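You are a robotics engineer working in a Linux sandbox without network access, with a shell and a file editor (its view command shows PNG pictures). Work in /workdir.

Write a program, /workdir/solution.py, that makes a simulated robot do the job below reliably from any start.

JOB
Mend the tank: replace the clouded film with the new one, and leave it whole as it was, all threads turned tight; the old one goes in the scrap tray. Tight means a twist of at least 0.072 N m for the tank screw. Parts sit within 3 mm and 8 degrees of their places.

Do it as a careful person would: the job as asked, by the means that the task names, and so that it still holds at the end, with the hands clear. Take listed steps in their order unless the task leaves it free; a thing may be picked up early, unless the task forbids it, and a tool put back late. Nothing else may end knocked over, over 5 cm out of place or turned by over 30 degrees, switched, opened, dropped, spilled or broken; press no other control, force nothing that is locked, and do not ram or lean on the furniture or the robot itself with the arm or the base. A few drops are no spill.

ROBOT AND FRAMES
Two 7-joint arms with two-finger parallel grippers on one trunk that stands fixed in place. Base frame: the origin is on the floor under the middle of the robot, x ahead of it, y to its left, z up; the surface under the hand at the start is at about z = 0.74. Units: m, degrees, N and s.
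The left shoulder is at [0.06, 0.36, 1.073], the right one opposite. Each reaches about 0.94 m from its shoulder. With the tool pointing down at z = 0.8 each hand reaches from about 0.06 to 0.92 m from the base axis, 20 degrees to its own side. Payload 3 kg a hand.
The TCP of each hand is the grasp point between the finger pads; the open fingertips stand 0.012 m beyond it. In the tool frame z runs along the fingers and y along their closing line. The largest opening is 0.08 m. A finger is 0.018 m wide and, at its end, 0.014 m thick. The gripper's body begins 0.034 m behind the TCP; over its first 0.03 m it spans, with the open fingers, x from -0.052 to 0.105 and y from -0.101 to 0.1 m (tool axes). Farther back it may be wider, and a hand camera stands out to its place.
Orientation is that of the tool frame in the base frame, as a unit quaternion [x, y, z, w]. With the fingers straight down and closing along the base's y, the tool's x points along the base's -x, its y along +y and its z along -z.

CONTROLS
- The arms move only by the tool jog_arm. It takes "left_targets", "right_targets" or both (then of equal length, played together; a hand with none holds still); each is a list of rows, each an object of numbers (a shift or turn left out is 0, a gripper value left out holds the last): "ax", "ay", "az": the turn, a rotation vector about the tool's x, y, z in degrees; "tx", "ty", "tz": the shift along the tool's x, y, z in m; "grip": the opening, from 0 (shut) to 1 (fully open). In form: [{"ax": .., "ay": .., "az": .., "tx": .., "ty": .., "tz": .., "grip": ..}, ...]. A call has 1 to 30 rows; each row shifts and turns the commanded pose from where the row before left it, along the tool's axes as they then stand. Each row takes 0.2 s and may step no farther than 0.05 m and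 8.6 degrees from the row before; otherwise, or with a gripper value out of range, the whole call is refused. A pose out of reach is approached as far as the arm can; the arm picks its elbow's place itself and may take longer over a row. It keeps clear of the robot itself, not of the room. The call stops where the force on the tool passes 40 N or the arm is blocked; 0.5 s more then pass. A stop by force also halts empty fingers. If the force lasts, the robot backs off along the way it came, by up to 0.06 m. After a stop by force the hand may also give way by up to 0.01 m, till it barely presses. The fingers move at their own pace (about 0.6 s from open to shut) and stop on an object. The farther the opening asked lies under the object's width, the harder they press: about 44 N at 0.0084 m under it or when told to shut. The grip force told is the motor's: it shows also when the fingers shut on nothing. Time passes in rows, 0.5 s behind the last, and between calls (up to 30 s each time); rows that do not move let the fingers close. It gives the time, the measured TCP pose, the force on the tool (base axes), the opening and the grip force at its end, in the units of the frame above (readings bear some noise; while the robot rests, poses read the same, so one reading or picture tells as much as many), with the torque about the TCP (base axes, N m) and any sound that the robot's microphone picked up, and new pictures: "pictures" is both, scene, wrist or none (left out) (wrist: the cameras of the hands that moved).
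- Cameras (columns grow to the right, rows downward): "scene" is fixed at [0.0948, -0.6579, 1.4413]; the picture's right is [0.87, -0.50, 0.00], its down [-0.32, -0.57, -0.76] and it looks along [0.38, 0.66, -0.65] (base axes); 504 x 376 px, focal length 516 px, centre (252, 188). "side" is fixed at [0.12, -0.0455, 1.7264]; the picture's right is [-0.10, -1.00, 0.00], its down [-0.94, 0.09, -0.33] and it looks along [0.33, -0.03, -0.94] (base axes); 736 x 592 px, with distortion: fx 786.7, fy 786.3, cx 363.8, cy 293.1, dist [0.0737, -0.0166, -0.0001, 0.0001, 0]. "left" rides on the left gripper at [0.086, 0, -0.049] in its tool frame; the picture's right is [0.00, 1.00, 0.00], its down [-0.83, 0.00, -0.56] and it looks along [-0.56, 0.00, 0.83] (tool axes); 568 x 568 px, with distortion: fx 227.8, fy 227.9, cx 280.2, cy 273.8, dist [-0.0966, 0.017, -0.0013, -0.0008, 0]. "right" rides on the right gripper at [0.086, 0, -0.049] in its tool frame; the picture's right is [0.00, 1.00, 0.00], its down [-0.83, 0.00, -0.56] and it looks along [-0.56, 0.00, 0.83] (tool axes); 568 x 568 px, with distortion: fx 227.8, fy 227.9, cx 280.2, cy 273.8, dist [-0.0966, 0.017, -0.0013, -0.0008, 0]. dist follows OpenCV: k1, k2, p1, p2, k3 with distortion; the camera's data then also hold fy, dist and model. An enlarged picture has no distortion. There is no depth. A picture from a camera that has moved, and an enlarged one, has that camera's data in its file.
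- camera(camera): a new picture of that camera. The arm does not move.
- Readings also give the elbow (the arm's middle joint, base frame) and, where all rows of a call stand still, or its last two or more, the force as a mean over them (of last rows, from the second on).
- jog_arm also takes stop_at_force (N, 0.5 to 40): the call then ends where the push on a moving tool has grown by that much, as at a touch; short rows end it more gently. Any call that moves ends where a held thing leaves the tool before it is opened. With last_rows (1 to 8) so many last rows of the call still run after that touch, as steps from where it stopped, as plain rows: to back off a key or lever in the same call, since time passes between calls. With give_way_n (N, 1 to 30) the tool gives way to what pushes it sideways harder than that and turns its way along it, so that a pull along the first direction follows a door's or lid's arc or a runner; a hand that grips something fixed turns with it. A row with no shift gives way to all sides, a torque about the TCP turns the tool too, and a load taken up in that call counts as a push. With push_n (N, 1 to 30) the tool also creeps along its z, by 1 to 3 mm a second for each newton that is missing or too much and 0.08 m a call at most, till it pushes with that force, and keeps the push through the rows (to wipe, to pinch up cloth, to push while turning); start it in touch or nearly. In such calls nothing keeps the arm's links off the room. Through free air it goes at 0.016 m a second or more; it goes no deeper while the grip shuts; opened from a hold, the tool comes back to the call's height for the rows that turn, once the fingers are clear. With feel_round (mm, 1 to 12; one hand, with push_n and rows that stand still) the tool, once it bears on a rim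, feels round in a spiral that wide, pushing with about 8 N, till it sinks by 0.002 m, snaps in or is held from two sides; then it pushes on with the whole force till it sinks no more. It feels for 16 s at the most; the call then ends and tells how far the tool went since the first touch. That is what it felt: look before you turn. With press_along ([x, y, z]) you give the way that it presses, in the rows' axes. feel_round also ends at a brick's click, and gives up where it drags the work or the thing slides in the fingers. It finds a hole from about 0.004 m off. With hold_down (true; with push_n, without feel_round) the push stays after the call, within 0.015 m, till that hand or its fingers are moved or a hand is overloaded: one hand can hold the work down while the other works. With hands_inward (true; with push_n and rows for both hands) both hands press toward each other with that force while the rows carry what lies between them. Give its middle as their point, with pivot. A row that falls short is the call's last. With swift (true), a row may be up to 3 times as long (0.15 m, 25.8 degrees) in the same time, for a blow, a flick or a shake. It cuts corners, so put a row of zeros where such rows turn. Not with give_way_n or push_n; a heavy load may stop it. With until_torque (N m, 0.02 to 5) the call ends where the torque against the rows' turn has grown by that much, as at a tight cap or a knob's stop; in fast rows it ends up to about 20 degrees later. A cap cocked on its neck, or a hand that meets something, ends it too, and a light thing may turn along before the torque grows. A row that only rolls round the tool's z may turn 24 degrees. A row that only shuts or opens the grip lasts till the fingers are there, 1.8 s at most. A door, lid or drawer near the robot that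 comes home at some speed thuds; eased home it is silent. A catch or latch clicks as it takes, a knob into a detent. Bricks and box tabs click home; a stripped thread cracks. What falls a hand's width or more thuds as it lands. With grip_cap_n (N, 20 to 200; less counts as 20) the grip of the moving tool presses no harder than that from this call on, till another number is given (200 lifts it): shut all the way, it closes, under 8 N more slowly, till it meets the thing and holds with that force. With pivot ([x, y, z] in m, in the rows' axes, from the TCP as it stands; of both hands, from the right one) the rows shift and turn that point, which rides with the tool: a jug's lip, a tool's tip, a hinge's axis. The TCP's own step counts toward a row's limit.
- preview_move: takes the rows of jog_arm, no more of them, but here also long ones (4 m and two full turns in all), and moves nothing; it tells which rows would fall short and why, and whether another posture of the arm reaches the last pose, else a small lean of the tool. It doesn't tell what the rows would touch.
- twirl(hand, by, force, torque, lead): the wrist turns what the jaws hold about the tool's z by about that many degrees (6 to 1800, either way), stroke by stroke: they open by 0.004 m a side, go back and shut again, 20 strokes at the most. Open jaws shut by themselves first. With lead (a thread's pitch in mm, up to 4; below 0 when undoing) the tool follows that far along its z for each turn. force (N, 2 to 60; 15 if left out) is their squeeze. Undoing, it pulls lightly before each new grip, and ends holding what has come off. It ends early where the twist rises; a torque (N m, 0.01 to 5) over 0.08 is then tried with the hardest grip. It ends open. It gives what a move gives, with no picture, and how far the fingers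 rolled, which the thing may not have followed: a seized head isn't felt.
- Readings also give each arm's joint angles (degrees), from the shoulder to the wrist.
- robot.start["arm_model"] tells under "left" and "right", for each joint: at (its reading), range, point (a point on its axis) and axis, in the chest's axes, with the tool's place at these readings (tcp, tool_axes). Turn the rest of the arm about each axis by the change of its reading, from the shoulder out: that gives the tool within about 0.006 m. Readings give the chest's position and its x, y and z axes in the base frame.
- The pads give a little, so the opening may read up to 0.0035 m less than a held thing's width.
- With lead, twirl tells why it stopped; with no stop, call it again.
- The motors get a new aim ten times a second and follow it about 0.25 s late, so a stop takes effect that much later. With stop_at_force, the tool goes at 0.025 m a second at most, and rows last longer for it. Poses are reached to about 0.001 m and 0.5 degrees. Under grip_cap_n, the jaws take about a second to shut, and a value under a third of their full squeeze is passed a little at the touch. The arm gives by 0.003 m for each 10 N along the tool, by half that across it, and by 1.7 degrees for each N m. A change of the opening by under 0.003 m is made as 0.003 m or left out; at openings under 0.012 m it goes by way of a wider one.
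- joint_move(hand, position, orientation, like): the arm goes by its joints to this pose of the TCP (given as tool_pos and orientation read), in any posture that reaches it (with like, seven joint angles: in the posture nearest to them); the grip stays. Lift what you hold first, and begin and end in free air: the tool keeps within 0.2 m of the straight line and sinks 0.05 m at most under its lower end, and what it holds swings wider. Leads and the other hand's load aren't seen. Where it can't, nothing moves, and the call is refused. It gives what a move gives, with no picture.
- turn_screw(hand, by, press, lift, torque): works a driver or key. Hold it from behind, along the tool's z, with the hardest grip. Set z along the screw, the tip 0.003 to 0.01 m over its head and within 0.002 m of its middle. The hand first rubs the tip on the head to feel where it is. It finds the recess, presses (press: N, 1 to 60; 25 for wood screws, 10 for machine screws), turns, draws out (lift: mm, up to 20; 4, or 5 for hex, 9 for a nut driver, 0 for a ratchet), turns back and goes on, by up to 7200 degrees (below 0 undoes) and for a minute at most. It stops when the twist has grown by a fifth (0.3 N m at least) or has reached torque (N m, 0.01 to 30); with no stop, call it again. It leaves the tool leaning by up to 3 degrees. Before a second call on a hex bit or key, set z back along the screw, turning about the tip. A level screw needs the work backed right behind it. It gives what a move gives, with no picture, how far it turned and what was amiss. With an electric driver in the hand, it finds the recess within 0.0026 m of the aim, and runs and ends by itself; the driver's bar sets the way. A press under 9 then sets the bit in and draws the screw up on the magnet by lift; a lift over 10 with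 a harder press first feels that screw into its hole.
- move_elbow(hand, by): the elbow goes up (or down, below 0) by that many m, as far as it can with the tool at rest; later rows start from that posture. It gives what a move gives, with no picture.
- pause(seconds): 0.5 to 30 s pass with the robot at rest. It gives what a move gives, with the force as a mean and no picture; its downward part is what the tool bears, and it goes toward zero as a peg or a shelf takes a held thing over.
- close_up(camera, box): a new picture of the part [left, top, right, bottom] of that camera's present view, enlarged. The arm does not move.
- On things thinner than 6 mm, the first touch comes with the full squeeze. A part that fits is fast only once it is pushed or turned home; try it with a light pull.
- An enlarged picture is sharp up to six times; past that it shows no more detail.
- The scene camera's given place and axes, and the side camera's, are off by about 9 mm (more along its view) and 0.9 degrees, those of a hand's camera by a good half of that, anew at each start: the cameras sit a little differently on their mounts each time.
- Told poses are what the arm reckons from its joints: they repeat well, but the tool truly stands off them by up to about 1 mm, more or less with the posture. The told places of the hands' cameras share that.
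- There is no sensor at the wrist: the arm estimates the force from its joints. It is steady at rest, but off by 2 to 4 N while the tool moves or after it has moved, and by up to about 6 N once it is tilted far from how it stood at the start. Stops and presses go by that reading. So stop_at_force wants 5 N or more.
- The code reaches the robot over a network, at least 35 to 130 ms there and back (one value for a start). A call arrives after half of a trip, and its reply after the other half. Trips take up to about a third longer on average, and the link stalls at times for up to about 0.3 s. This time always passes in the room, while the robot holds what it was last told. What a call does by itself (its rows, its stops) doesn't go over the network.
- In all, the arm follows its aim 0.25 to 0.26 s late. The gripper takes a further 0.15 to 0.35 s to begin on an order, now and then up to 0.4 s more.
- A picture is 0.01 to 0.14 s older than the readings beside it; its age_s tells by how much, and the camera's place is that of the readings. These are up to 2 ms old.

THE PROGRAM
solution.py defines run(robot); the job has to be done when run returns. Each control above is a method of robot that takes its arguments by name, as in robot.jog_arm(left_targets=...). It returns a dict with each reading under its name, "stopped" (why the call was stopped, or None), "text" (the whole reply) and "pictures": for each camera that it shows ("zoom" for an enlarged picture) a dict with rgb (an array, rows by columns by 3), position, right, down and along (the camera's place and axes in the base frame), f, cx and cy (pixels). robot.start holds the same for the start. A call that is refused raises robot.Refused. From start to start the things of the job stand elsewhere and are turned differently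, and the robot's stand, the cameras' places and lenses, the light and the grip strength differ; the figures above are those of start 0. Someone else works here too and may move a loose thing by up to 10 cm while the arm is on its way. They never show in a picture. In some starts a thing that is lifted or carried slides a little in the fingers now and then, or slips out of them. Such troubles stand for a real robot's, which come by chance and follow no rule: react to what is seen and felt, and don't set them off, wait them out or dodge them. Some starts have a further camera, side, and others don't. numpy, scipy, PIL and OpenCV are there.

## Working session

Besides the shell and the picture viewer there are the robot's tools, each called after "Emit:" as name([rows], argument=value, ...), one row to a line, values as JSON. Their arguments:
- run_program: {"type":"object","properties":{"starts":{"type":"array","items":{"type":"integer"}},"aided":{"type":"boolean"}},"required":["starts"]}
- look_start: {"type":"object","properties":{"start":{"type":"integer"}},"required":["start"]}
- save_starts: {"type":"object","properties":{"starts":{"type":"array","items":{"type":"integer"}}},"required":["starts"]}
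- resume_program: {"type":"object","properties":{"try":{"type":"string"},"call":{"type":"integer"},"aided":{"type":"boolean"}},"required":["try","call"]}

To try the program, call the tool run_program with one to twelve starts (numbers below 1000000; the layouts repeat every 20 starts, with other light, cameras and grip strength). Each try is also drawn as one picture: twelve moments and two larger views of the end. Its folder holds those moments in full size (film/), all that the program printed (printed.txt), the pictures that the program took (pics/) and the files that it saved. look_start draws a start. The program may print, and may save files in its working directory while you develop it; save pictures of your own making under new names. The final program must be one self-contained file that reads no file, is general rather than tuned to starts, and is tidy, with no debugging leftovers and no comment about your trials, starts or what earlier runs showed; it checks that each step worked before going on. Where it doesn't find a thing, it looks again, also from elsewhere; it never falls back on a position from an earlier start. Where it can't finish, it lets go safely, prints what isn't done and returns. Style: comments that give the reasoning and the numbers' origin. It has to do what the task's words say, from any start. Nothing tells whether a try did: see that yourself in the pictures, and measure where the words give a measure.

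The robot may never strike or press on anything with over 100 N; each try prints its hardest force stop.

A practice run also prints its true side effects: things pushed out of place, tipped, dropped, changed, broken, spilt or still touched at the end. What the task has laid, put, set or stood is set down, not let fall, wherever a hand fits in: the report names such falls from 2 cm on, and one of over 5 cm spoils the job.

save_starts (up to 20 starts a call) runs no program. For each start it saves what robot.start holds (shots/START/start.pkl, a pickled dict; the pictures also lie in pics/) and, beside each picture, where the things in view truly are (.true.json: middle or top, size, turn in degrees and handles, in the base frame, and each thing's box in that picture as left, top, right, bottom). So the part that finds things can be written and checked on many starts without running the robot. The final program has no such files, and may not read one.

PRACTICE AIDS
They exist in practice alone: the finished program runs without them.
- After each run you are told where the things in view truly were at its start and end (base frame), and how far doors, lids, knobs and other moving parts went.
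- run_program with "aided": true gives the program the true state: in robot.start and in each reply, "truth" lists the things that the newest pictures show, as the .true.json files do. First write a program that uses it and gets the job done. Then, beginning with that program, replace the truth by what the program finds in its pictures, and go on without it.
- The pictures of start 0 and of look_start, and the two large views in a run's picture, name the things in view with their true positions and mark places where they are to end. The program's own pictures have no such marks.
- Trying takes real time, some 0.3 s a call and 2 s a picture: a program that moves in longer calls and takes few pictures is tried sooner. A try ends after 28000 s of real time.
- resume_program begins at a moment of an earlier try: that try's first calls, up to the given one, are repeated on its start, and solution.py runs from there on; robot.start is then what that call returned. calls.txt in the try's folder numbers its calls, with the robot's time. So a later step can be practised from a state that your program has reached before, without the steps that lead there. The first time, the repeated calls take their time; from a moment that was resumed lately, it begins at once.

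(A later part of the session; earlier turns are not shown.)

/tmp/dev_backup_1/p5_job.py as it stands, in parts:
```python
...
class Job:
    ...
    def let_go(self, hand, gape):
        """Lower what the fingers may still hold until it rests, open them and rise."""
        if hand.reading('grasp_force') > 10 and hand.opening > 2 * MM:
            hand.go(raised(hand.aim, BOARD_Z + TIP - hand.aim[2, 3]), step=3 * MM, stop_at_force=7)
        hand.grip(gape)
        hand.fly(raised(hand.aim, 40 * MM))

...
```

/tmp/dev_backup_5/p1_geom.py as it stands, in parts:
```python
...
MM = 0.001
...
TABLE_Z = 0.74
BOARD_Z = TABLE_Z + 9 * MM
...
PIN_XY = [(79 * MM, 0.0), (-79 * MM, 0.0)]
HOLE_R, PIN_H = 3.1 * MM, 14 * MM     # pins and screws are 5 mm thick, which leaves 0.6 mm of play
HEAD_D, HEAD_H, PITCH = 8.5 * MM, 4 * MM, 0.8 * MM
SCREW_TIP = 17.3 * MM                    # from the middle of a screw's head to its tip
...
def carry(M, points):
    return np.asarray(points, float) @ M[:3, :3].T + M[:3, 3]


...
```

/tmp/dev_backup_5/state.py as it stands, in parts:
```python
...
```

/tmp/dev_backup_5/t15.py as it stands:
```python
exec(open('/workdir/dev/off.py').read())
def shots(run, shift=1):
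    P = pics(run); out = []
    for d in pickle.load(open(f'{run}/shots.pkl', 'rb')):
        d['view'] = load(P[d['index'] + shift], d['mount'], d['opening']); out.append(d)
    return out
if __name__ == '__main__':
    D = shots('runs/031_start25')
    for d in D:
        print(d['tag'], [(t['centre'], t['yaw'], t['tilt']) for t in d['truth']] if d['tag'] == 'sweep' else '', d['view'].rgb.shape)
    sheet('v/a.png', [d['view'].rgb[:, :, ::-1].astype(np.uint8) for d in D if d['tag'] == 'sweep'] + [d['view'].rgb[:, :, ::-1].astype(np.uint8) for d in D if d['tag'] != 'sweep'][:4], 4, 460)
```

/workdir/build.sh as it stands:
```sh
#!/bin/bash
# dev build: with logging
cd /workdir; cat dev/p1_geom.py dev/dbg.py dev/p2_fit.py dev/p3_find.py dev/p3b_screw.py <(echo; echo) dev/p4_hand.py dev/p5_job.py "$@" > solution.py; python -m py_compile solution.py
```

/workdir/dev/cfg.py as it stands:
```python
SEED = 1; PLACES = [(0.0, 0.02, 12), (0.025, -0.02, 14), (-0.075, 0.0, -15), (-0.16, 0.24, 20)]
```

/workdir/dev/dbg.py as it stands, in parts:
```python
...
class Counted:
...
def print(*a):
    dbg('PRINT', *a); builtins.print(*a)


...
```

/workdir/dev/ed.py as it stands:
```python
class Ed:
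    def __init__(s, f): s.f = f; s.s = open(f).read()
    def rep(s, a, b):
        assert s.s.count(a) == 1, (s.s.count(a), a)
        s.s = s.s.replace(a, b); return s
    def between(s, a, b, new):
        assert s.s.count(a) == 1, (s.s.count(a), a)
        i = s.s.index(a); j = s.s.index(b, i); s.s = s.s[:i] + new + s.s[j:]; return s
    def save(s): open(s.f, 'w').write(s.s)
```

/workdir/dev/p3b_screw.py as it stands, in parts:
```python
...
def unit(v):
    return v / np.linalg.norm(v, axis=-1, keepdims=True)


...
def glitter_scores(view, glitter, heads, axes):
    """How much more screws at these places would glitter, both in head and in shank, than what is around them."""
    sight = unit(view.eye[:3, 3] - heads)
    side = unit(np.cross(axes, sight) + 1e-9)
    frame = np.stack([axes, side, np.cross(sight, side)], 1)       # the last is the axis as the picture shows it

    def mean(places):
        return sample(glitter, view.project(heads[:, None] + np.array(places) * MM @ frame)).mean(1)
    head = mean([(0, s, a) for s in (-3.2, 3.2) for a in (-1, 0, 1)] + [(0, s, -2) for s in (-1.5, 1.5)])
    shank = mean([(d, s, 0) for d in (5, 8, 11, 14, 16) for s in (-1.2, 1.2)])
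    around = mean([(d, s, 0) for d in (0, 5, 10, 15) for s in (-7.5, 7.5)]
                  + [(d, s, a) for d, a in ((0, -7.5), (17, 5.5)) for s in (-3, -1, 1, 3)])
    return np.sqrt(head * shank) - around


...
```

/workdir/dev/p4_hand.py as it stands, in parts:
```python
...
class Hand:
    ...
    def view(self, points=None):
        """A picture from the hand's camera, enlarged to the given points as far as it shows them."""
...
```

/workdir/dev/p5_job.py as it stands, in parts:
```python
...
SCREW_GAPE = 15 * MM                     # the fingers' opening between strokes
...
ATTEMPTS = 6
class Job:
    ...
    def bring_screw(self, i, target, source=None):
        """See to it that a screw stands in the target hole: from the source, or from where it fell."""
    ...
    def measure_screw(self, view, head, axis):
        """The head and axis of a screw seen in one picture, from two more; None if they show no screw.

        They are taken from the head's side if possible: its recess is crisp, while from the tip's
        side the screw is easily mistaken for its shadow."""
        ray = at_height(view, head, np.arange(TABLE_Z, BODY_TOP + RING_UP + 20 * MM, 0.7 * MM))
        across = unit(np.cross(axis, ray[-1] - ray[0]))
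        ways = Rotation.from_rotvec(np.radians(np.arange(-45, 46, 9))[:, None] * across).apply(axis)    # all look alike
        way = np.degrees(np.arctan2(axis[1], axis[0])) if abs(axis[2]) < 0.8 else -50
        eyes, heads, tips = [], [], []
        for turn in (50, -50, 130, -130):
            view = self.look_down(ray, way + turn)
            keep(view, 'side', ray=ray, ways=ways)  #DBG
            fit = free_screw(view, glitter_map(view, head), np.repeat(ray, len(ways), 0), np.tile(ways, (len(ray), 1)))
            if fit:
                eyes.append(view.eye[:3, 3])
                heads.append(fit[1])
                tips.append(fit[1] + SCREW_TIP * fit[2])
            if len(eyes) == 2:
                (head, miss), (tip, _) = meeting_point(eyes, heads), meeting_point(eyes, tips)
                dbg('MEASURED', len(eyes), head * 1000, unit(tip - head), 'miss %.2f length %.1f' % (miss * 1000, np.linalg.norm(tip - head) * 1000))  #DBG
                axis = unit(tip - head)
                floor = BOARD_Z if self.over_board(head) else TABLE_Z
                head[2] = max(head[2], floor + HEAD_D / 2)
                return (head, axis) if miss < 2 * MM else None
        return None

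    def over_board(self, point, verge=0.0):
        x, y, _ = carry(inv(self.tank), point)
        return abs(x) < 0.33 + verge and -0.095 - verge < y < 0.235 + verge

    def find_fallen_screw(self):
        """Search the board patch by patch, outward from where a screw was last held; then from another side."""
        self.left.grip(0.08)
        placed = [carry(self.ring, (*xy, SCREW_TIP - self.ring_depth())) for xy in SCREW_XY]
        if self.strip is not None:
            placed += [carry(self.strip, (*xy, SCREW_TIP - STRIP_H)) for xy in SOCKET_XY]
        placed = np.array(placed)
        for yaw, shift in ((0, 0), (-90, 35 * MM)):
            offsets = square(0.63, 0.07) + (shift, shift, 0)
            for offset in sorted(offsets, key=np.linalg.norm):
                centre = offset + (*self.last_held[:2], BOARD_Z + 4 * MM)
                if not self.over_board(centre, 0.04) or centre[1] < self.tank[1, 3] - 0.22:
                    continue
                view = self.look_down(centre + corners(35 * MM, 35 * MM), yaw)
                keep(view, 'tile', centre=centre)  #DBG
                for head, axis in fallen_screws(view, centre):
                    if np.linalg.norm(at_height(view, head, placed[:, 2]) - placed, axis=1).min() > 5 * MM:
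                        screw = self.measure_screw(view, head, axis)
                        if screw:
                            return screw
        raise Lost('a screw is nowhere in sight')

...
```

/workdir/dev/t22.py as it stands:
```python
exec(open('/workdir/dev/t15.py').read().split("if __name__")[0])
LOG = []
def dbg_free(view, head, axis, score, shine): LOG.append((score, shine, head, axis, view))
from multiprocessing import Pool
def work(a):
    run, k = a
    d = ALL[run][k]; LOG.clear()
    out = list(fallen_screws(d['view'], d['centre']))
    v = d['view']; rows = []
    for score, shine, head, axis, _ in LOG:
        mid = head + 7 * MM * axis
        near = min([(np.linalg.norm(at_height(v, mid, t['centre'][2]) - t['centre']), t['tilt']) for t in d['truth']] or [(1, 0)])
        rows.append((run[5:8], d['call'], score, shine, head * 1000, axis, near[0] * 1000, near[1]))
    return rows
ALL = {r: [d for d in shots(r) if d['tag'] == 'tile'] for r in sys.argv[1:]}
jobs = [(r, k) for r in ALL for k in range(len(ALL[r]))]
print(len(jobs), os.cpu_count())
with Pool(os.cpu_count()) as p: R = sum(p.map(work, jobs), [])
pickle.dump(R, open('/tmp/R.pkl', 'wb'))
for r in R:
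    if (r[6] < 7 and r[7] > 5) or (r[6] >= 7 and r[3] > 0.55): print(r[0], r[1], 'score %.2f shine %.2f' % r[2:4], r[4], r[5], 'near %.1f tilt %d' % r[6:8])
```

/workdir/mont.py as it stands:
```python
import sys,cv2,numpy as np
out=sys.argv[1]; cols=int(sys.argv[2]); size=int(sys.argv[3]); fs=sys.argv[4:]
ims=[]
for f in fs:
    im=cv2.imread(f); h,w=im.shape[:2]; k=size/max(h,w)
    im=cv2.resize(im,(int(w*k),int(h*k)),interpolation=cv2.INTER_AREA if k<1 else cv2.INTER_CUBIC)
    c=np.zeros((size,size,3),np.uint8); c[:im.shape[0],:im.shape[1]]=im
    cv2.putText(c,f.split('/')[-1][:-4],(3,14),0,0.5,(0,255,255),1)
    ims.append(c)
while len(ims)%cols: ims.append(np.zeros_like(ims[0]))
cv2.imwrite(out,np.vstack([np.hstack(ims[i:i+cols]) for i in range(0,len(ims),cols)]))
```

```bash
cd /workdir && python - <<'EOF'
import sys; sys.path.insert(0,'dev')
from ed import Ed
Ed('dev/p3b_screw.py').rep("""    return np.sqrt(head * shank) - around
""", """    head = np.where((axes * sight).sum(1) > 0.6, shank, head)      # the underside of a head is dull
    return np.sqrt(head * shank) - around
""").save()
EOF
time OMP_NUM_THREADS=1 python dev/t22.py runs/035_start30 2>&1 | cut -c1-150 | awk '($NF!=80 && $NF!=81) || $(NF-2)>7' | head -70
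```

```text
189 2
035 342 score 0.15 shine 0.77 [567.01 137.9  755.34] [ 0.08 -0.07  0.99] near 1.3 tilt 180
035 342 score 0.22 shine 0.98 [545.51 138.37 782.44] [-0.02 -0.    1.  ] near 0.8 tilt 180
035 345 score 0.18 shine 0.55 [569.8  136.23 760.09] [-0.07 -0.   -1.  ] near 1.6 tilt 180
035 345 score 0.27 shine 0.65 [545.47 138.42 783.49] [-0.02 -0.    1.  ] near 0.8 tilt 180
035 351 score 0.11 shine 0.62 [548.45  38.54 759.54] [ 0.23 -0.11 -0.97] near 95.3 tilt 180
035 363 score 0.13 shine 0.63 [468.15 210.39 750.78] [-0.13  0.03  0.99] near 120.6 tilt 180
035 451 score 0.33 shine 0.62 [295.03 360.65 780.3 ] [-0.05 -0.04  1.  ] near 41.5 tilt 0
035 472 score 0.23 shine 0.93 [530.48 203.45 780.6 ] [0.09 0.19 0.98] near 67.4 tilt 180
035 472 score 0.19 shine 0.79 [533.72 205.63 780.08] [-0.1   0.07  0.99] near 68.4 tilt 180
035 508 score 0.18 shine 0.64 [573.57 139.15 762.63] [-0.06 -0.   -1.  ] near 2.0 tilt 180
035 508 score 0.18 shine 0.99 [545.96 137.82 781.97] [-0.02  0.    1.  ] near 1.1 tilt 180
035 511 score 0.09 shine 0.62 [470.53 210.63 746.86] [-0.12 -0.03  0.99] near 118.9 tilt 180
035 517 score 0.19 shine 0.50 [570.4  139.28 759.08] [-0.08  0.01 -1.  ] near 1.6 tilt 180
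035 517 score 0.26 shine 0.63 [545.54 137.8  783.7 ] [-0.01 -0.    1.  ] near 1.1 tilt 180
035 591 score 0.30 shine 0.70 [303.1  360.63 753.45] [ 0.02 -0.06  1.  ] near 42.0 tilt 0
035 591 score 0.32 shine 0.66 [294.57 358.44 781.26] [-0.06 -0.11  0.99] near 41.6 tilt 0
035 642 score 0.30 shine 0.71 [530.03 202.33 781.39] [0.12 0.21 0.97] near 66.4 tilt 180
035 677 score 0.16 shine 0.50 [567.83 139.46 753.35] [ 0.12 -0.03  0.99] near 1.2 tilt 180
035 677 score 0.19 shine 0.77 [546.24 138.05 781.53] [-0.02 -0.    1.  ] near 0.9 tilt 180
035 680 score 0.09 shine 0.66 [471.14 211.   747.35] [-0.18 -0.05  0.98] near 118.7 tilt 180
035 686 score 0.19 shine 0.66 [563.01 140.43 755.38] [ 0.07 -0.08  0.99] near 0.8 tilt 180
035 686 score 0.26 shine 0.72 [545.29 138.05 783.39] [-0.02 -0.    1.  ] near 0.8 tilt 180
035 758 score 0.30 shine 0.69 [302.88 360.42 754.77] [ 0.02 -0.06  1.  ] near 41.8 tilt 0
035 758 score 0.32 shine 0.66 [295.33 358.6  779.48] [-0.05 -0.11  0.99] near 41.4 tilt 0
035 825 score 0.21 shine 0.60 [537.73 194.45 762.67] [ 0.24 -0.28 -0.93] near 66.1 tilt 180
035 852 score 0.19 shine 0.53 [546.68 129.6  755.17] [0.01 0.02 1.  ] near 1.9 tilt 180
035 852 score 0.28 shine 0.78 [548.44 140.41 785.08] [-0.01 -0.    1.  ] near 0.5 tilt 180
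035 855 score 0.06 shine 0.58 [478.82 217.03 751.67] [-0.78 -0.62  0.02] near 127.8 tilt 180
035 861 score 0.06 shine 0.55 [472.35 211.24 752.12] [-0.16  0.19  0.97] near 116.2 tilt 180
035 882 score 0.28 shine 0.59 [525.29  27.4  747.85] [0.1  0.27 0.96] near 95.8 tilt 180
035 882 score 0.23 shine 0.91 [531.13  45.86 781.09] [0.05 0.2  0.98] near 94.1 tilt 180
035 945 score 0.08 shine 0.60 [256.55 351.58 751.6 ] [0.17 0.07 0.98] near 88.7 tilt 0
035 954 score 0.12 shine 0.57 [309.84 419.44 750.81] [-0.27 -0.96 -0.03] near 69.8 tilt 0
035 954 score 0.12 shine 0.69 [319.47 431.85 786.26] [-0.1   0.9  -0.43] near 71.8 tilt 0
035 966 score 0.12 shine 0.56 [269.96 479.03 781.71] [0.22 0.13 0.97] near 142.2 tilt 0
035 997 score 0.20 shine 0.56 [562.94 145.88 754.51] [ 0.11 -0.04  0.99] near 0.8 tilt 180
035 997 score 0.28 shine 0.96 [545.02 136.83 784.79] [-0.03 -0.02  1.  ] near 0.8 tilt 180
real	1m31.610s
user	2m13.184s
sys	0m25.703s
```

```bash
cd /workdir && python mont.py v/a.png 2 560 runs/035_start30/fit_591_free.jpg runs/035_start30/fit_758_free.jpg runs/035_start30/fit_954_free.jpg runs/035_start30/fit_363_free.jpg
```

```text
(no output)
```

View /workdir/v/a.png

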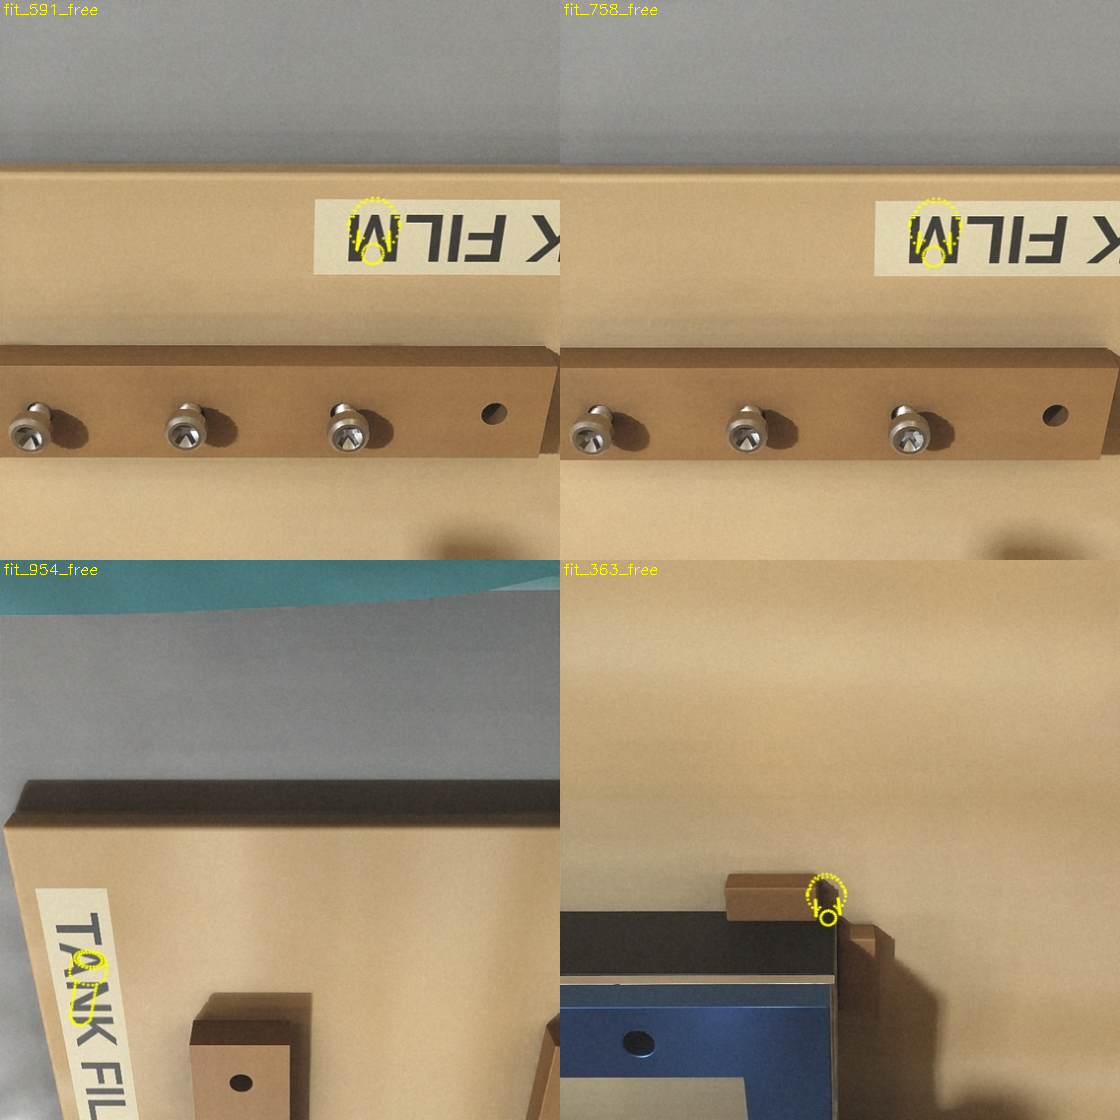

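```bash
cd /workdir && cat dev/mkstate.py; cut -c1-200 dev/state.py; sed -n 325,345p runs/035_start30/calls.txt | cut -c1-150; grep -E "^\[(32[5-9]|33[0-9]) " runs/035_start30/log.txt | cut -c1-160
```

```text
# states of earlier tries, as literals, keyed by the left hand's told position at that call
exec(open('/workdir/dev/off.py').read())
out = []
for run in sys.argv[1:]:
    st = pickle.load(open(run if run.endswith('.pkl') else run + '/state.pkl', 'rb'))
    if run.startswith('runs/011'):
        D = fits(run); ms = []
        for ds in (D[6:12], D[:6]):
            F = [fit_edges([d['view']], frame_edges(), d['found'], 2.5 * MM, (2 * MM, 1))[0] for d in ds]
            ms.append(calibrate([d['view'] for d in ds], F)[0])
        st['mounts'] = tuple(ms); st['ring'] = level(st['ring']); st['ring'][2, 3] = 0.786; st['tank'] = raised(st['ring'], -0.011)
    out.append(st); print('#', run, 'call', st['call'])
print('from numpy import array, float64')
np.set_printoptions(precision=7)
print('STATES =', repr(out).replace('np.float64', 'float64'))
print('''
def resumed(robot):
    robot = Counted(robot); job = Job(robot)
    st = min(STATES, key=lambda s: np.linalg.norm(s['aims'][0][:3, 3] - robot.start['left_tool_pos']) + np.linalg.norm(s['aims'][1][:3, 3] - robot.start['right_tool_pos']))
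    for k, v in st.items():
        if k not in ('mounts', 'aims', 'call', 'lens'): setattr(job, k, v)
    job.left.mount, job.right.mount = st['mounts']; job.left.aim, job.right.aim = st['aims']; _N['call'] = st['call']
    return job
''')
# runs/026_start30/return_screws.pkl call 314
# runs/026_start28/return_screws.pkl call 311
# runs/026_start24/return_screws.pkl call 337
# runs/026_start25/return_screws.pkl call 339
# runs/026_start20/return_screws.pkl call 326
# runs/026_start29/return_screws.pkl call 310
from numpy import array, float64
STATES = [{'tank': array([[-0.0054647, -0.9999851,  0.       ,  0.5302467],
       [ 0.9999851, -0.0054647,  0.       ,  0.1248713],
       [ 0.       ,  0.       ,  1.       ,  0.7755901],
       [ 0.       ,  0.       ,  0.       ,  1.       ]]), 'ring': array([[-0.0010369, -0.9999922, -0.0038085,  0.5308586],
       [ 0.9999995, -0.0010367, -0.0000494,  0.1239367],
       [ 0.0000454, -0.0038086,  0.9999927,  0.7865071],
       [ 0.       ,  0.       ,  0.       ,  1.       ]]), 'strip': array([[ 0.0017945, -0.9999932, -0.0032081,  0.3451287],
       [ 0.9999972,  0.0017994, -0.0015302,  0.3399775],
       [ 0.001536 , -0.0032054,  0.9999937,  0.7597902],
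       [ 0.       ,  0.       ,  0.       ,  1.       ]]), 'head_z': {0: float64(0.8021), 1: float64(0.8021), 2: float64(0.8022), 3: float64(0.8019)}, 'mounts': (array([[ 0.9999956, -0.0025795,  0.001
       [ 0.0025788,  0.9999965,  0.0005331,  0.0020148],
       [-0.001449 , -0.0005294,  0.9999988,  0.0095141],
       [ 0.       ,  0.       ,  0.       ,  1.       ]]), array([[ 0.9999533, -0.0091878, -0.0029913,  0.0053498],
       [ 0.0092102,  0.9999289,  0.0075704, -0.0073501],
       [ 0.0029215, -0.0075976,  0.9999669,  0.0009808],
       [ 0.       ,  0.       ,  0.       ,  1.       ]])), 'aims': (array([[-0.0020162,  0.9999943,  0.0026943,  0.4836323],
       [ 0.9999922,  0.0020253, -0.0033917,  0.1243471],
       [-0.0033972,  0.0026874, -0.9999906,  0.8171199],
       [ 0.       ,  0.       ,  0.       ,  1.       ]]), array([[-0.9999982, -0.0017998, -0.0006005,  0.38012  ],
       [-0.0018002,  0.9999982,  0.0005995, -0.2758107],
       [ 0.0005995,  0.0006005, -0.9999996,  1.05012  ],
       [ 0.       ,  0.       ,  0.       ,  1.       ]])), 'call': 314}, {'tank': array([[-0.0029725, -0.9999956,  0.       ,  0.6319801],
       [ 0.9999956, -0.0029725,  0.       ,  0.0258753],
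       [ 0.       ,  0.       ,  1.       ,  0.7753234],
       [ 0.       ,  0.       ,  0.       ,  1.       ]]), 'ring': array([[-0.0028178, -0.999996 ,  0.0001661,  0.6320255],
       [ 0.9999881, -0.0028171,  0.0039855,  0.0256485],
       [-0.003985 ,  0.0001773,  0.999992 ,  0.7862957],
       [ 0.       ,  0.       ,  0.       ,  1.       ]]), 'strip': array([[-0.0030753, -0.9999909, -0.0029589,  0.445783 ],
       [ 0.9999941, -0.0030708, -0.0015365,  0.2408148],
       [ 0.0015274, -0.0029636,  0.9999944,  0.7592029],
       [ 0.       ,  0.       ,  0.       ,  1.       ]]), 'head_z': {0: float64(0.8027), 1: float64(0.8028), 2: float64(0.8029), 3: float64(0.8028)}, 'mounts': (array([[ 0.9999719, -0.0030877,  0.006
       [ 0.0031489,  0.9999548, -0.0089682,  0.0027101],
       [-0.0068075,  0.0089895,  0.9999364, -0.0118822],
       [ 0.       ,  0.       ,  0.       ,  1.       ]]), array([[ 0.999994 , -0.0015127, -0.0031038,  0.0033488],
       [ 0.0015038,  0.9999947, -0.0028785, -0.0001132],
       [ 0.0031082,  0.0028738,  0.999991 ,  0.0127538],
       [ 0.       ,  0.       ,  0.       ,  1.       ]])), 'aims': (array([[-0.0018548,  0.9999981,  0.0006707,  0.5847261],
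       [ 0.9999788,  0.0018506,  0.0062414,  0.0258292],
       [ 0.0062402,  0.0006822, -0.9999803,  0.8166071],
       [ 0.       ,  0.       ,  0.       ,  1.       ]]), array([[-0.9999998,  0.       ,  0.0006   ,  0.38018  ],
       [ 0.       ,  1.       ,  0.       , -0.3737188],
       [-0.0006   ,  0.       , -0.9999998,  1.05015  ],
       [ 0.       ,  0.       ,  0.       ,  1.       ]])), 'call': 311}, {'tank': array([[ 0.0013446, -0.9999991,  0.       ,  0.5784837],
       [ 0.9999991,  0.0013446,  0.       , -0.0205429],
       [ 0.       ,  0.       ,  1.       ,  0.7749133],
       [ 0.       ,  0.       ,  0.       ,  1.       ]]), 'ring': array([[-0.0029299, -0.9999922, -0.0026312,  0.5787159],
       [ 0.9999947, -0.0029336,  0.0014239, -0.0206211],
       [-0.0014316, -0.002627 ,  0.9999955,  0.7861171],
       [ 0.       ,  0.       ,  0.       ,  1.       ]]), 'strip': array([[-0.0004362, -0.9999993, -0.001103 ,  0.393805 ],
       [ 0.9999999, -0.0004362, -0.0000024,  0.1931489],
       [ 0.0000019, -0.001103 ,  0.9999994,  0.7590946],
       [ 0.       ,  0.       ,  0.       ,  1.       ]]), 'head_z': {0: float64(0.8021), 1: float64(0.8022), 2: float64(0.8022), 3: float64(0.8023)}, 'mounts': (array([[ 0.9999791,  0.0064667, -0.000
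       [-0.0064652,  0.9999624,  0.0057816,  0.0033183],
       [ 0.0002734, -0.0057799,  0.9999833, -0.0023366],
       [ 0.       ,  0.       ,  0.       ,  1.       ]]), array([[ 0.999963 , -0.0085394,  0.0010463,  0.0068845],
       [ 0.0085258,  0.9998871,  0.0123734,  0.0036537],
       [-0.0011519, -0.012364 ,  0.9999229, -0.0008185],
       [ 0.       ,  0.       ,  0.       ,  1.       ]])), 'aims': (array([[-0.0039075,  0.9999917, -0.0011418,  0.531818 ],
       [ 0.9999848,  0.003903 , -0.0039053, -0.0208749],
       [-0.0039008, -0.0011571, -0.9999917,  0.8167758],
       [ 0.       ,  0.       ,  0.       ,  1.       ]]), array([[-0.9999993, -0.0012   , -0.0000004,  0.38018  ],
       [-0.0012   ,  0.9999991,  0.0006   , -0.4210296],
       [-0.0000004,  0.0006   , -0.9999998,  1.05012  ],
       [ 0.       ,  0.       ,  0.       ,  1.       ]])), 'call': 337}, {'tank': array([[ 0.0117363, -0.9999311,  0.       ,  0.5286877],
       [ 0.9999311,  0.0117363,  0.       ,  0.0269491],
       [ 0.       ,  0.       ,  1.       ,  0.7751533],
       [ 0.       ,  0.       ,  0.       ,  1.       ]]), 'ring': array([[ 0.0124791, -0.9999187, -0.0026235,  0.5287727],
       [ 0.999921 ,  0.012475 ,  0.0015578,  0.0268689],
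       [-0.0015249, -0.0026428,  0.9999953,  0.7860537],
       [ 0.       ,  0.       ,  0.       ,  1.       ]]), 'strip': array([[ 0.0047514, -0.9999872, -0.0017156,  0.3440511],
       [ 0.9999876,  0.0047539, -0.001451 ,  0.2412313],
       [ 0.0014591, -0.0017087,  0.9999975,  0.7591749],
       [ 0.       ,  0.       ,  0.       ,  1.       ]]), 'head_z': {0: float64(0.8021), 1: float64(0.8023), 2: float64(0.8022), 3: float64(0.8022)}, 'mounts': (array([[ 0.9999879,  0.0034088, -0.003
       [-0.0034049,  0.9999936,  0.001083 , -0.0020751],
       [ 0.0035414, -0.001071 ,  0.9999932,  0.0001567],
       [ 0.       ,  0.       ,  0.       ,  1.       ]]), array([[ 0.9999111, -0.0131785, -0.0020475,  0.0011256],
       [ 0.0132013,  0.9998459,  0.0115719, -0.0040707],
       [ 0.0018947, -0.0115979,  0.9999309, -0.0003166],
       [ 0.       ,  0.       ,  0.       ,  1.       ]])), 'aims': (array([[ 0.0091414,  0.9999542,  0.0028231,  0.4822687],
       [ 0.9999574, -0.0091378, -0.0012765,  0.0269597],
       [-0.0012507,  0.0028346, -0.9999952,  0.8175469],
       [ 0.       ,  0.       ,  0.       ,  1.       ]]), array([[-0.9999993,  0.       ,  0.0012   ,  0.37982  ],
       [ 0.       ,  1.       ,  0.       , -0.3730288],
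       [-0.0012   ,  0.       , -0.9999993,  1.05024  ],
       [ 0.       ,  0.       ,  0.       ,  1.       ]])), 'call': 339}, {'tank': array([[ 0.0058427, -0.9999829,  0.       ,  0.532078 ],
       [ 0.9999829,  0.0058427,  0.       , -0.073974 ],
       [ 0.       ,  0.       ,  1.       ,  0.7755177],
       [ 0.       ,  0.       ,  0.       ,  1.       ]]), 'ring': array([[ 0.0067698, -0.9999716, -0.0033059,  0.5320066],
       [ 0.9999719,  0.0067591,  0.0032441, -0.0742318],
       [-0.0032217, -0.0033278,  0.9999893,  0.7867324],
       [ 0.       ,  0.       ,  0.       ,  1.       ]]), 'strip': array([[ 0.0063284, -0.9999797, -0.0007464,  0.3462616],
       [ 0.9999786,  0.0063297, -0.0016745,  0.1402089],
       [ 0.0016792, -0.0007357,  0.9999983,  0.759507 ],
       [ 0.       ,  0.       ,  0.       ,  1.       ]]), 'head_z': {0: float64(0.8018), 1: float64(0.8021), 2: float64(0.8019), 3: float64(0.8023)}, 'mounts': (array([[ 0.9999984,  0.0017498, -0.000
       [-0.0017462,  0.9999247,  0.0121466,  0.0048885],
       [ 0.000303 , -0.0121461,  0.9999262,  0.015561 ],
       [ 0.       ,  0.       ,  0.       ,  1.       ]]), array([[ 0.9999983,  0.0011876, -0.0014207, -0.002974 ],
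       [-0.001188 ,  0.9999993, -0.0002862, -0.0034956],
       [ 0.0014203,  0.0002879,  0.9999989,  0.0029902],
       [ 0.       ,  0.       ,  0.       ,  1.       ]])), 'aims': (array([[ 0.0034523,  0.9999805, -0.0052004,  0.4847951],
       [ 0.9999927, -0.0034608, -0.0016317, -0.0735815],
       [-0.0016496, -0.0051947, -0.9999851,  0.8174526],
       [ 0.       ,  0.       ,  0.       ,  1.       ]]), array([[-0.9999996, -0.0006   ,  0.0006   ,  0.37997  ],
       [-0.0006   ,  0.9999998,  0.0000002, -0.4737468],
       [-0.0006   , -0.0000002, -0.9999998,  1.05036  ],
       [ 0.       ,  0.       ,  0.       ,  1.       ]])), 'call': 326}, {'tank': array([[ 0.0018805, -0.9999982,  0.       ,  0.6291728],
       [ 0.9999982,  0.0018805,  0.       ,  0.1233833],
       [ 0.       ,  0.       ,  1.       ,  0.774877 ],
       [ 0.       ,  0.       ,  0.       ,  1.       ]]), 'ring': array([[ 0.0058606, -0.9999822, -0.0011369,  0.6284494],
       [ 0.9999813,  0.0058586,  0.0017462,  0.1232844],
       [-0.0017395, -0.0011471,  0.9999978,  0.7859304],
       [ 0.       ,  0.       ,  0.       ,  1.       ]]), 'strip': array([[ 0.0053506, -0.9999856, -0.0004373,  0.4452835],
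       [ 0.9999855,  0.0053503,  0.0006033,  0.3384871],
       [-0.0006009, -0.0004405,  0.9999997,  0.7588961],
       [ 0.       ,  0.       ,  0.       ,  1.       ]]), 'head_z': {0: float64(0.8023), 1: float64(0.8025), 2: float64(0.8023), 3: float64(0.8024)}, 'mounts': (array([[ 0.9999831,  0.0057599, -0.000
       [-0.0057662,  0.9999454, -0.0087135,  0.0006787],
       [ 0.0007035,  0.0087177,  0.9999618,  0.0025065],
       [ 0.       ,  0.       ,  0.       ,  1.       ]]), array([[ 0.9999964, -0.0026378,  0.0004753,  0.0052867],
       [ 0.0026342,  0.9999684,  0.0075072,  0.0025532],
       [-0.000495 , -0.0075059,  0.9999717, -0.0058207],
       [ 0.       ,  0.       ,  0.       ,  1.       ]])), 'aims': (array([[ 0.0004437,  0.9999937,  0.0035143,  0.582726 ],
       [ 0.9999984, -0.0004497,  0.0017029,  0.1237229],
       [ 0.0017045,  0.0035135, -0.9999924,  0.8157802],
       [ 0.       ,  0.       ,  0.       ,  1.       ]]), array([[-0.9999991,  0.0011998,  0.0006004,  0.38018  ],
       [ 0.0012002,  0.9999991,  0.0005996, -0.2767716],
       [-0.0005996,  0.0006004, -0.9999996,  1.04985  ],
       [ 0.       ,  0.       ,  0.       ,  1.       ]])), 'call': 310}]

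def resumed(robot):
    robot = Counted(robot); job = Job(robot)
    st = min(STATES, key=lambda s: np.linalg.norm(s['aims'][0][:3, 3] - robot.start['left_tool_pos']) + np.linalg.norm(s['aims'][1][:3, 3] - robot.start['right_tool_pos']))
    for k, v in st.items():
        if k not in ('mounts', 'aims', 'call', 'lens'): setattr(job, k, v)
    job.left.mount, job.right.mount = st['mounts']; job.left.aim, job.right.aim = st['aims']; _N['call'] = st['call']
    return job

325 624.1 s jog_arm
326 625.5 s jog_arm
327 628.1 s jog_arm
328 629.3 s jog_arm
329 632.0 s jog_arm
330 633.1 s pause
331 633.2 s close_up
332 634.5 s pause
333 634.6 s close_up
334 637.3 s jog_arm
335 638.4 s pause
336 638.5 s close_up
337 639.7 s pause
338 639.8 s close_up
339 641.7 s jog_arm
340 644.9 s jog_arm
341 646.1 s pause
342 646.2 s close_up
343 648.3 s jog_arm
344 649.4 s pause
345 649.5 s close_up
[325 624]    l 1  at [345.9 390.9 775.5] yaw -80 err [ 0.53  0.19  0.39 -0.09  0.07  0.14] F [ 0.9 -0.9  1.8] M [ 0.15 -0.01  0.07] open 8.1/20 J7 -146.0 
[326 626]    l 4  at [345.5 390.6 791. ] yaw -80 err [ 0.13 -0.11  0.89 -0.09  0.07  0.3 ] F [ 1.3 -0.2  1.5] M [-0.02  0.06 -0.1 ] open 8.1/20 J7 -143.6 
[327 628]    l 10  at [530.4 144.4 825.6] yaw -32 err [ 0.15 -0.47  0.6   0.12  0.04 -0.18] F [ 1.4 -0.2  2.4] M [0.07 0.07 0.15] open 8.1/20 J7 -46.6 
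[328 629]    l 1  at [530.5 144.3 824.6] yaw -32 err [ 0.21 -0.43 -0.58  0.08  0.03 -0.13] F [ 1.3 -0.2  2.5] M [0.15 0.04 0.26] open 30.0/0 J7 -46.6 
[329 632]    l 10  at [483.5 174.  828.3] yaw -80 err [-0.15  0.11 -0.03  0.09 -0.07 -0.02] F [ 1.4 -0.6  3.3] M [ 0.11 -0.12  0.11] open 30.0/0 J7 -102.9 
[331 633]       truth [(tanksc,[0.548,0.139,0.786],-151.0,180)]
[331 633]     fit clamp_ring share 0.98 pose [530.56 124.09 786.72] head 90.06 tilt 0.11 moved [0.15 0.3  0.21 0.11 0.04 0.  ] paint v 105 pic 112 blue 0.53
[333 634]     HOLE score -0.01 off [-0.37  1.18  4.93] axis [-0.07  0.16 -0.98]
[334 637]    l 9  at [344.8 390.4 802.5] yaw -80 err [-0.25 -0.35  0.69  0.09 -0.07  0.14] F [ 0.5 -0.8  3. ] M [ 0.13 -0.06  0.04] open 30.0/0 J7 -141.7 
[336 638]     fit screw_strip share 0.93 pose [344.93 340.05 759.78] head 89.99 tilt 0.20 moved [ 0.32  0.2  -0.06 -0.   -0.1   0.06] paint v 208 pic 182 blue -
[338 640]     HOLE score -0.05 off [-0.03  1.15  5.19] axis [ 0.1   0.04 -0.99]
[339 642]    l 1  at [345.  390.1 802.5] yaw -80 err [ 0.03 -0.55  0.48  0.14  0.04 -0.06] F [ 0.3 -0.8  3.1] M [ 0.14 -0.08  0.03] open 80.0/0 J7 -141.6 
```

```bash
cd /workdir && python - <<'EOF'
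import sys; sys.path.insert(0,'dev')
from ed import Ed
Ed('dev/p5_job.py').rep("""                axis = unit(tip - head)
                floor = BOARD_Z if self.over_board(head) else TABLE_Z
                head[2] = max(head[2], floor + HEAD_D / 2)
                return (head, axis) if miss < 2 * MM else None
""", """                floor = BOARD_Z if self.over_board(head) else TABLE_Z
                # Lettering lies flat on the board, and a pin or a corner is too short.
                if miss > 2 * MM or abs(np.linalg.norm(tip - head) - SCREW_TIP) > 5 * MM or max(head[2], tip[2]) < floor + 2 * MM:
                    return None
                return np.array([*head[:2], max(head[2], floor + HEAD_D / 2)]), unit(tip - head)
""").rep("""        if self.strip is not None:
            placed += [carry(self.strip""", """        placed += [carry(self.tank, (*xy, PIN_H - 8 * MM)) for xy in PIN_XY]
        if self.strip is not None:
            placed += [carry(self.strip""").save()
EOF
cat > dev/x16.py <<'EOF'

def run(robot):
    robot = Counted(robot); job = Job(robot); hand = job.left
    st = STATES[WHICH]
    for k, v in st.items():
        if k not in ('mounts', 'aims', 'call', 'lens'): setattr(job, k, v)
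    job.left.mount, job.right.mount = st['mounts']; _N['call'] = CALL
    job.last_held = np.array(LAST)
    hand.view()
    for attempt in range(ATTEMPTS):
        try:
            job.bring_screw(I, job.ring_hole, job.socket); print('screw', I, 'is in after', attempt + 1, 'attempts'); break
        except Trouble as t:
            print(t); hand.let_go(SCREW_GAPE)
            if isinstance(t, Lost): break
    hand.view()
EOF
echo "WHICH=0; CALL=338; I=0; LAST=(0.5305,0.1443,0.82)" > dev/cfg.py; ./build.sh dev/state.py dev/cfg.py dev/x16.py
```

```text
(no output)
```

Emit:
resume_program(try="035_start30", call=338, aided=true)

```text
start 30: the program ran to its end; ended at 833 s after 120 calls; force stops 0; side effects: none; picture: runs/036_start30/film.png
truly, at the start (base frame, m): film middle [0.513, 0.386, 0.766], turned -170.0 degrees; blue clamp ring middle [0.53, 0.125, 0.782], turned -90.0 degrees; tank screw middle [0.483, 0.175, 0.78], turned -90.0 degrees; tank screw middle [0.483, 0.075, 0.78], turned -90.0 degrees; tank screw middle [0.577, 0.175, 0.78], turned -90.0 degrees; tank screw middle [0.577, 0.075, 0.78], turned -90.0 degrees; clouded film middle [0.53, 0.125, 0.783], turned -90.0 degrees; scrap tray top [0.5, -0.105, 0.753], turned 90.0 degrees; resin tank leaflet middle [0.754, 0.112, 0.873], turned -89.0 degrees; scrap tray middle [0.5, -0.105, 0.76], turned -90.0 degrees; resin tank body middle [0.53, 0.125, 0.769], turned -90.0 degrees; stubby screwdriver middle [0.335, -0.042, 0.797], turned 95.0 degrees; resin tank parts board middle [0.46, 0.125, 0.759], turned -90.0 degrees; folded teal t-shirt middle [0.477, 0.641, 0.769], turned -89.0 degrees; folded teal t-shirt middle [0.494, 0.646, 0.749], turned -91.0 degrees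; teal work t-shirt middle [0.799, 0.515, 0.781], its own corners (two of the hem, then the upper outer ends) [[0.843, 0.651, 0.742], [0.817, 0.515, 0.741], [0.722, 0.601, 0.743], [0.878, 0.585, 0.741]], the middle of its top edge [0.79, 0.376, 0.749], 13% lying open
truly, at the end (base frame, m): film middle [0.531, 0.125, 0.783], turned 90.0 degrees; blue clamp ring middle [0.531, 0.124, 0.782], turned -90.0 degrees; tank screw middle [0.484, 0.175, 0.784], turned -81.0 degrees; tank screw middle [0.346, 0.288, 0.758], turned -140.0 degrees; tank screw middle [0.345, 0.322, 0.758], turned -47.0 degrees; tank screw middle [0.346, 0.358, 0.758], turned -135.0 degrees; clouded film middle [0.498, -0.105, 0.761], turned 0.0 degrees; scrap tray top [0.5, -0.104, 0.753], turned 90.0 degrees; resin tank body middle [0.531, 0.125, 0.769], turned -90.0 degrees; resin tank parts board middle [0.46, 0.125, 0.759], turned -90.0 degrees; stubby screwdriver middle [0.335, -0.042, 0.797], turned 95.0 degrees; resin tank leaflet middle [0.754, 0.112, 0.873], turned -89.0 degrees; scrap tray middle [0.5, -0.104, 0.76], turned -90.0 degrees
a screw lies badly in the fingers
screw 0 is in after 2 attempts
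```

```bash
cd /workdir && ./R 036_start30 | cut -c1-150; grep FREE runs/036_start30/log.txt | cut -c1-120 | head -12
```

```text
[340 640] truth [([0.453,0.278,0.752],-174.0,80),([0.346,0.288,0.758],-140.0,0),([0.345,0.322,0.758],-47.0,0),([0.346,0.358,0.758],-135.0,0),]
[400 733] MEASURED 2 [457.98 271.71 754.17] [-0.62 0.78 -0.13] miss 0.03 length 17.0
[408 750] truth [([0.482,0.182,0.805],158.0,81)]
[408 750] SCREW score 0.32 held [2.62 -0.12 7.14 -1.12 65.92 0.72]
[411 761] l 23 at [385.5 138.9 762.3] yaw 30 open 8.1/20 J7 8.0  changed by asked
[413 763] PRINT a screw lies badly in the fingers
[418 770] truth [([0.379,0.135,0.752],-92.0,80)]
[435 793] MEASURED 2 [385.29 138.19 754.22] [-0.86 -0.49 -0.17] miss 0.02 length 17.2
[443 808] truth [([0.485,0.167,0.806],-22.0,81)]
[443 808] SCREW score 0.42 held [1.66 -0.07 8.01 1.49 -82.55 1.31]
[448 823] truth [([0.484,0.175,0.8],-63.0,1)]
[448 823] SCREW score 0.62 held [0.44 -0.02 8.49 0.19 -0.68 0.]
[451 826] truth [([0.484,0.174,0.792],-63.0,1)]
[451 826] SCREW score 0.55 held [-1.01 -0.03 9.35 0.28 -2.19 0.01]
[456 831] truth [([0.484,0.175,0.784],-81.0,0)]
[456 831] PRINT screw 0 is in after 2 attempts
[361 664]     FREE score 0.15 shine 0.22 head [557.95 210.1  749.3 ] axis [-0.11 -0.98 -0.17]
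[361 664]     FREE score 0.18 shine 0.31 head [534.52 210.51 782.07] axis [-0.06 -0.99 -0.13]
[361 664]     FREE score 0.21 shine 0.01 head [476.01 211.12 754.01] axis [ 0.04 -0.99 -0.1 ]
[361 664]     FREE score 0.22 shine 0.25 head [472.39 210.86 778.01] axis [ 0.03 -1.   -0.07]
[361 664]     FREE score 0.13 shine 0.31 head [538.81 237.56 751.82] axis [-0.1   0.99 -0.02]
[361 664]     FREE score 0.12 shine 0.01 head [511.71 230.29 785.54] axis [ 0.08 -0.98 -0.2 ]
[361 664]     FREE score 0.17 shine 0.37 head [564.65 231.78 755.35] axis [-0.1   0.99 -0.09]
[361 664]     FREE score 0.22 shine 0.33 head [547.19 229.3  779.74] axis [-0.08  0.99 -0.07]
[364 670]     FREE score 0.12 shine 0.50 head [553.81  48.69 751.1 ] axis [ 0.02 -1.    0.05]
[364 670]     FREE score 0.13 shine 0.37 head [533.03  53.64 784.45] axis [ 0.02 -1.    0.06]
[367 674]     FREE score 0.14 shine 0.25 head [485.48 106.11 753.47] axis [ 0.29  0.93 -0.21]
[367 674]     FREE score 0.10 shine 0.39 head [466.09 112.04 783.98] axis [ 0.33 -0.92 -0.21]
```

```bash
cd /workdir && ./build.sh && cp -r dev /tmp/dev_backup_6
```

```text
(no output)
```

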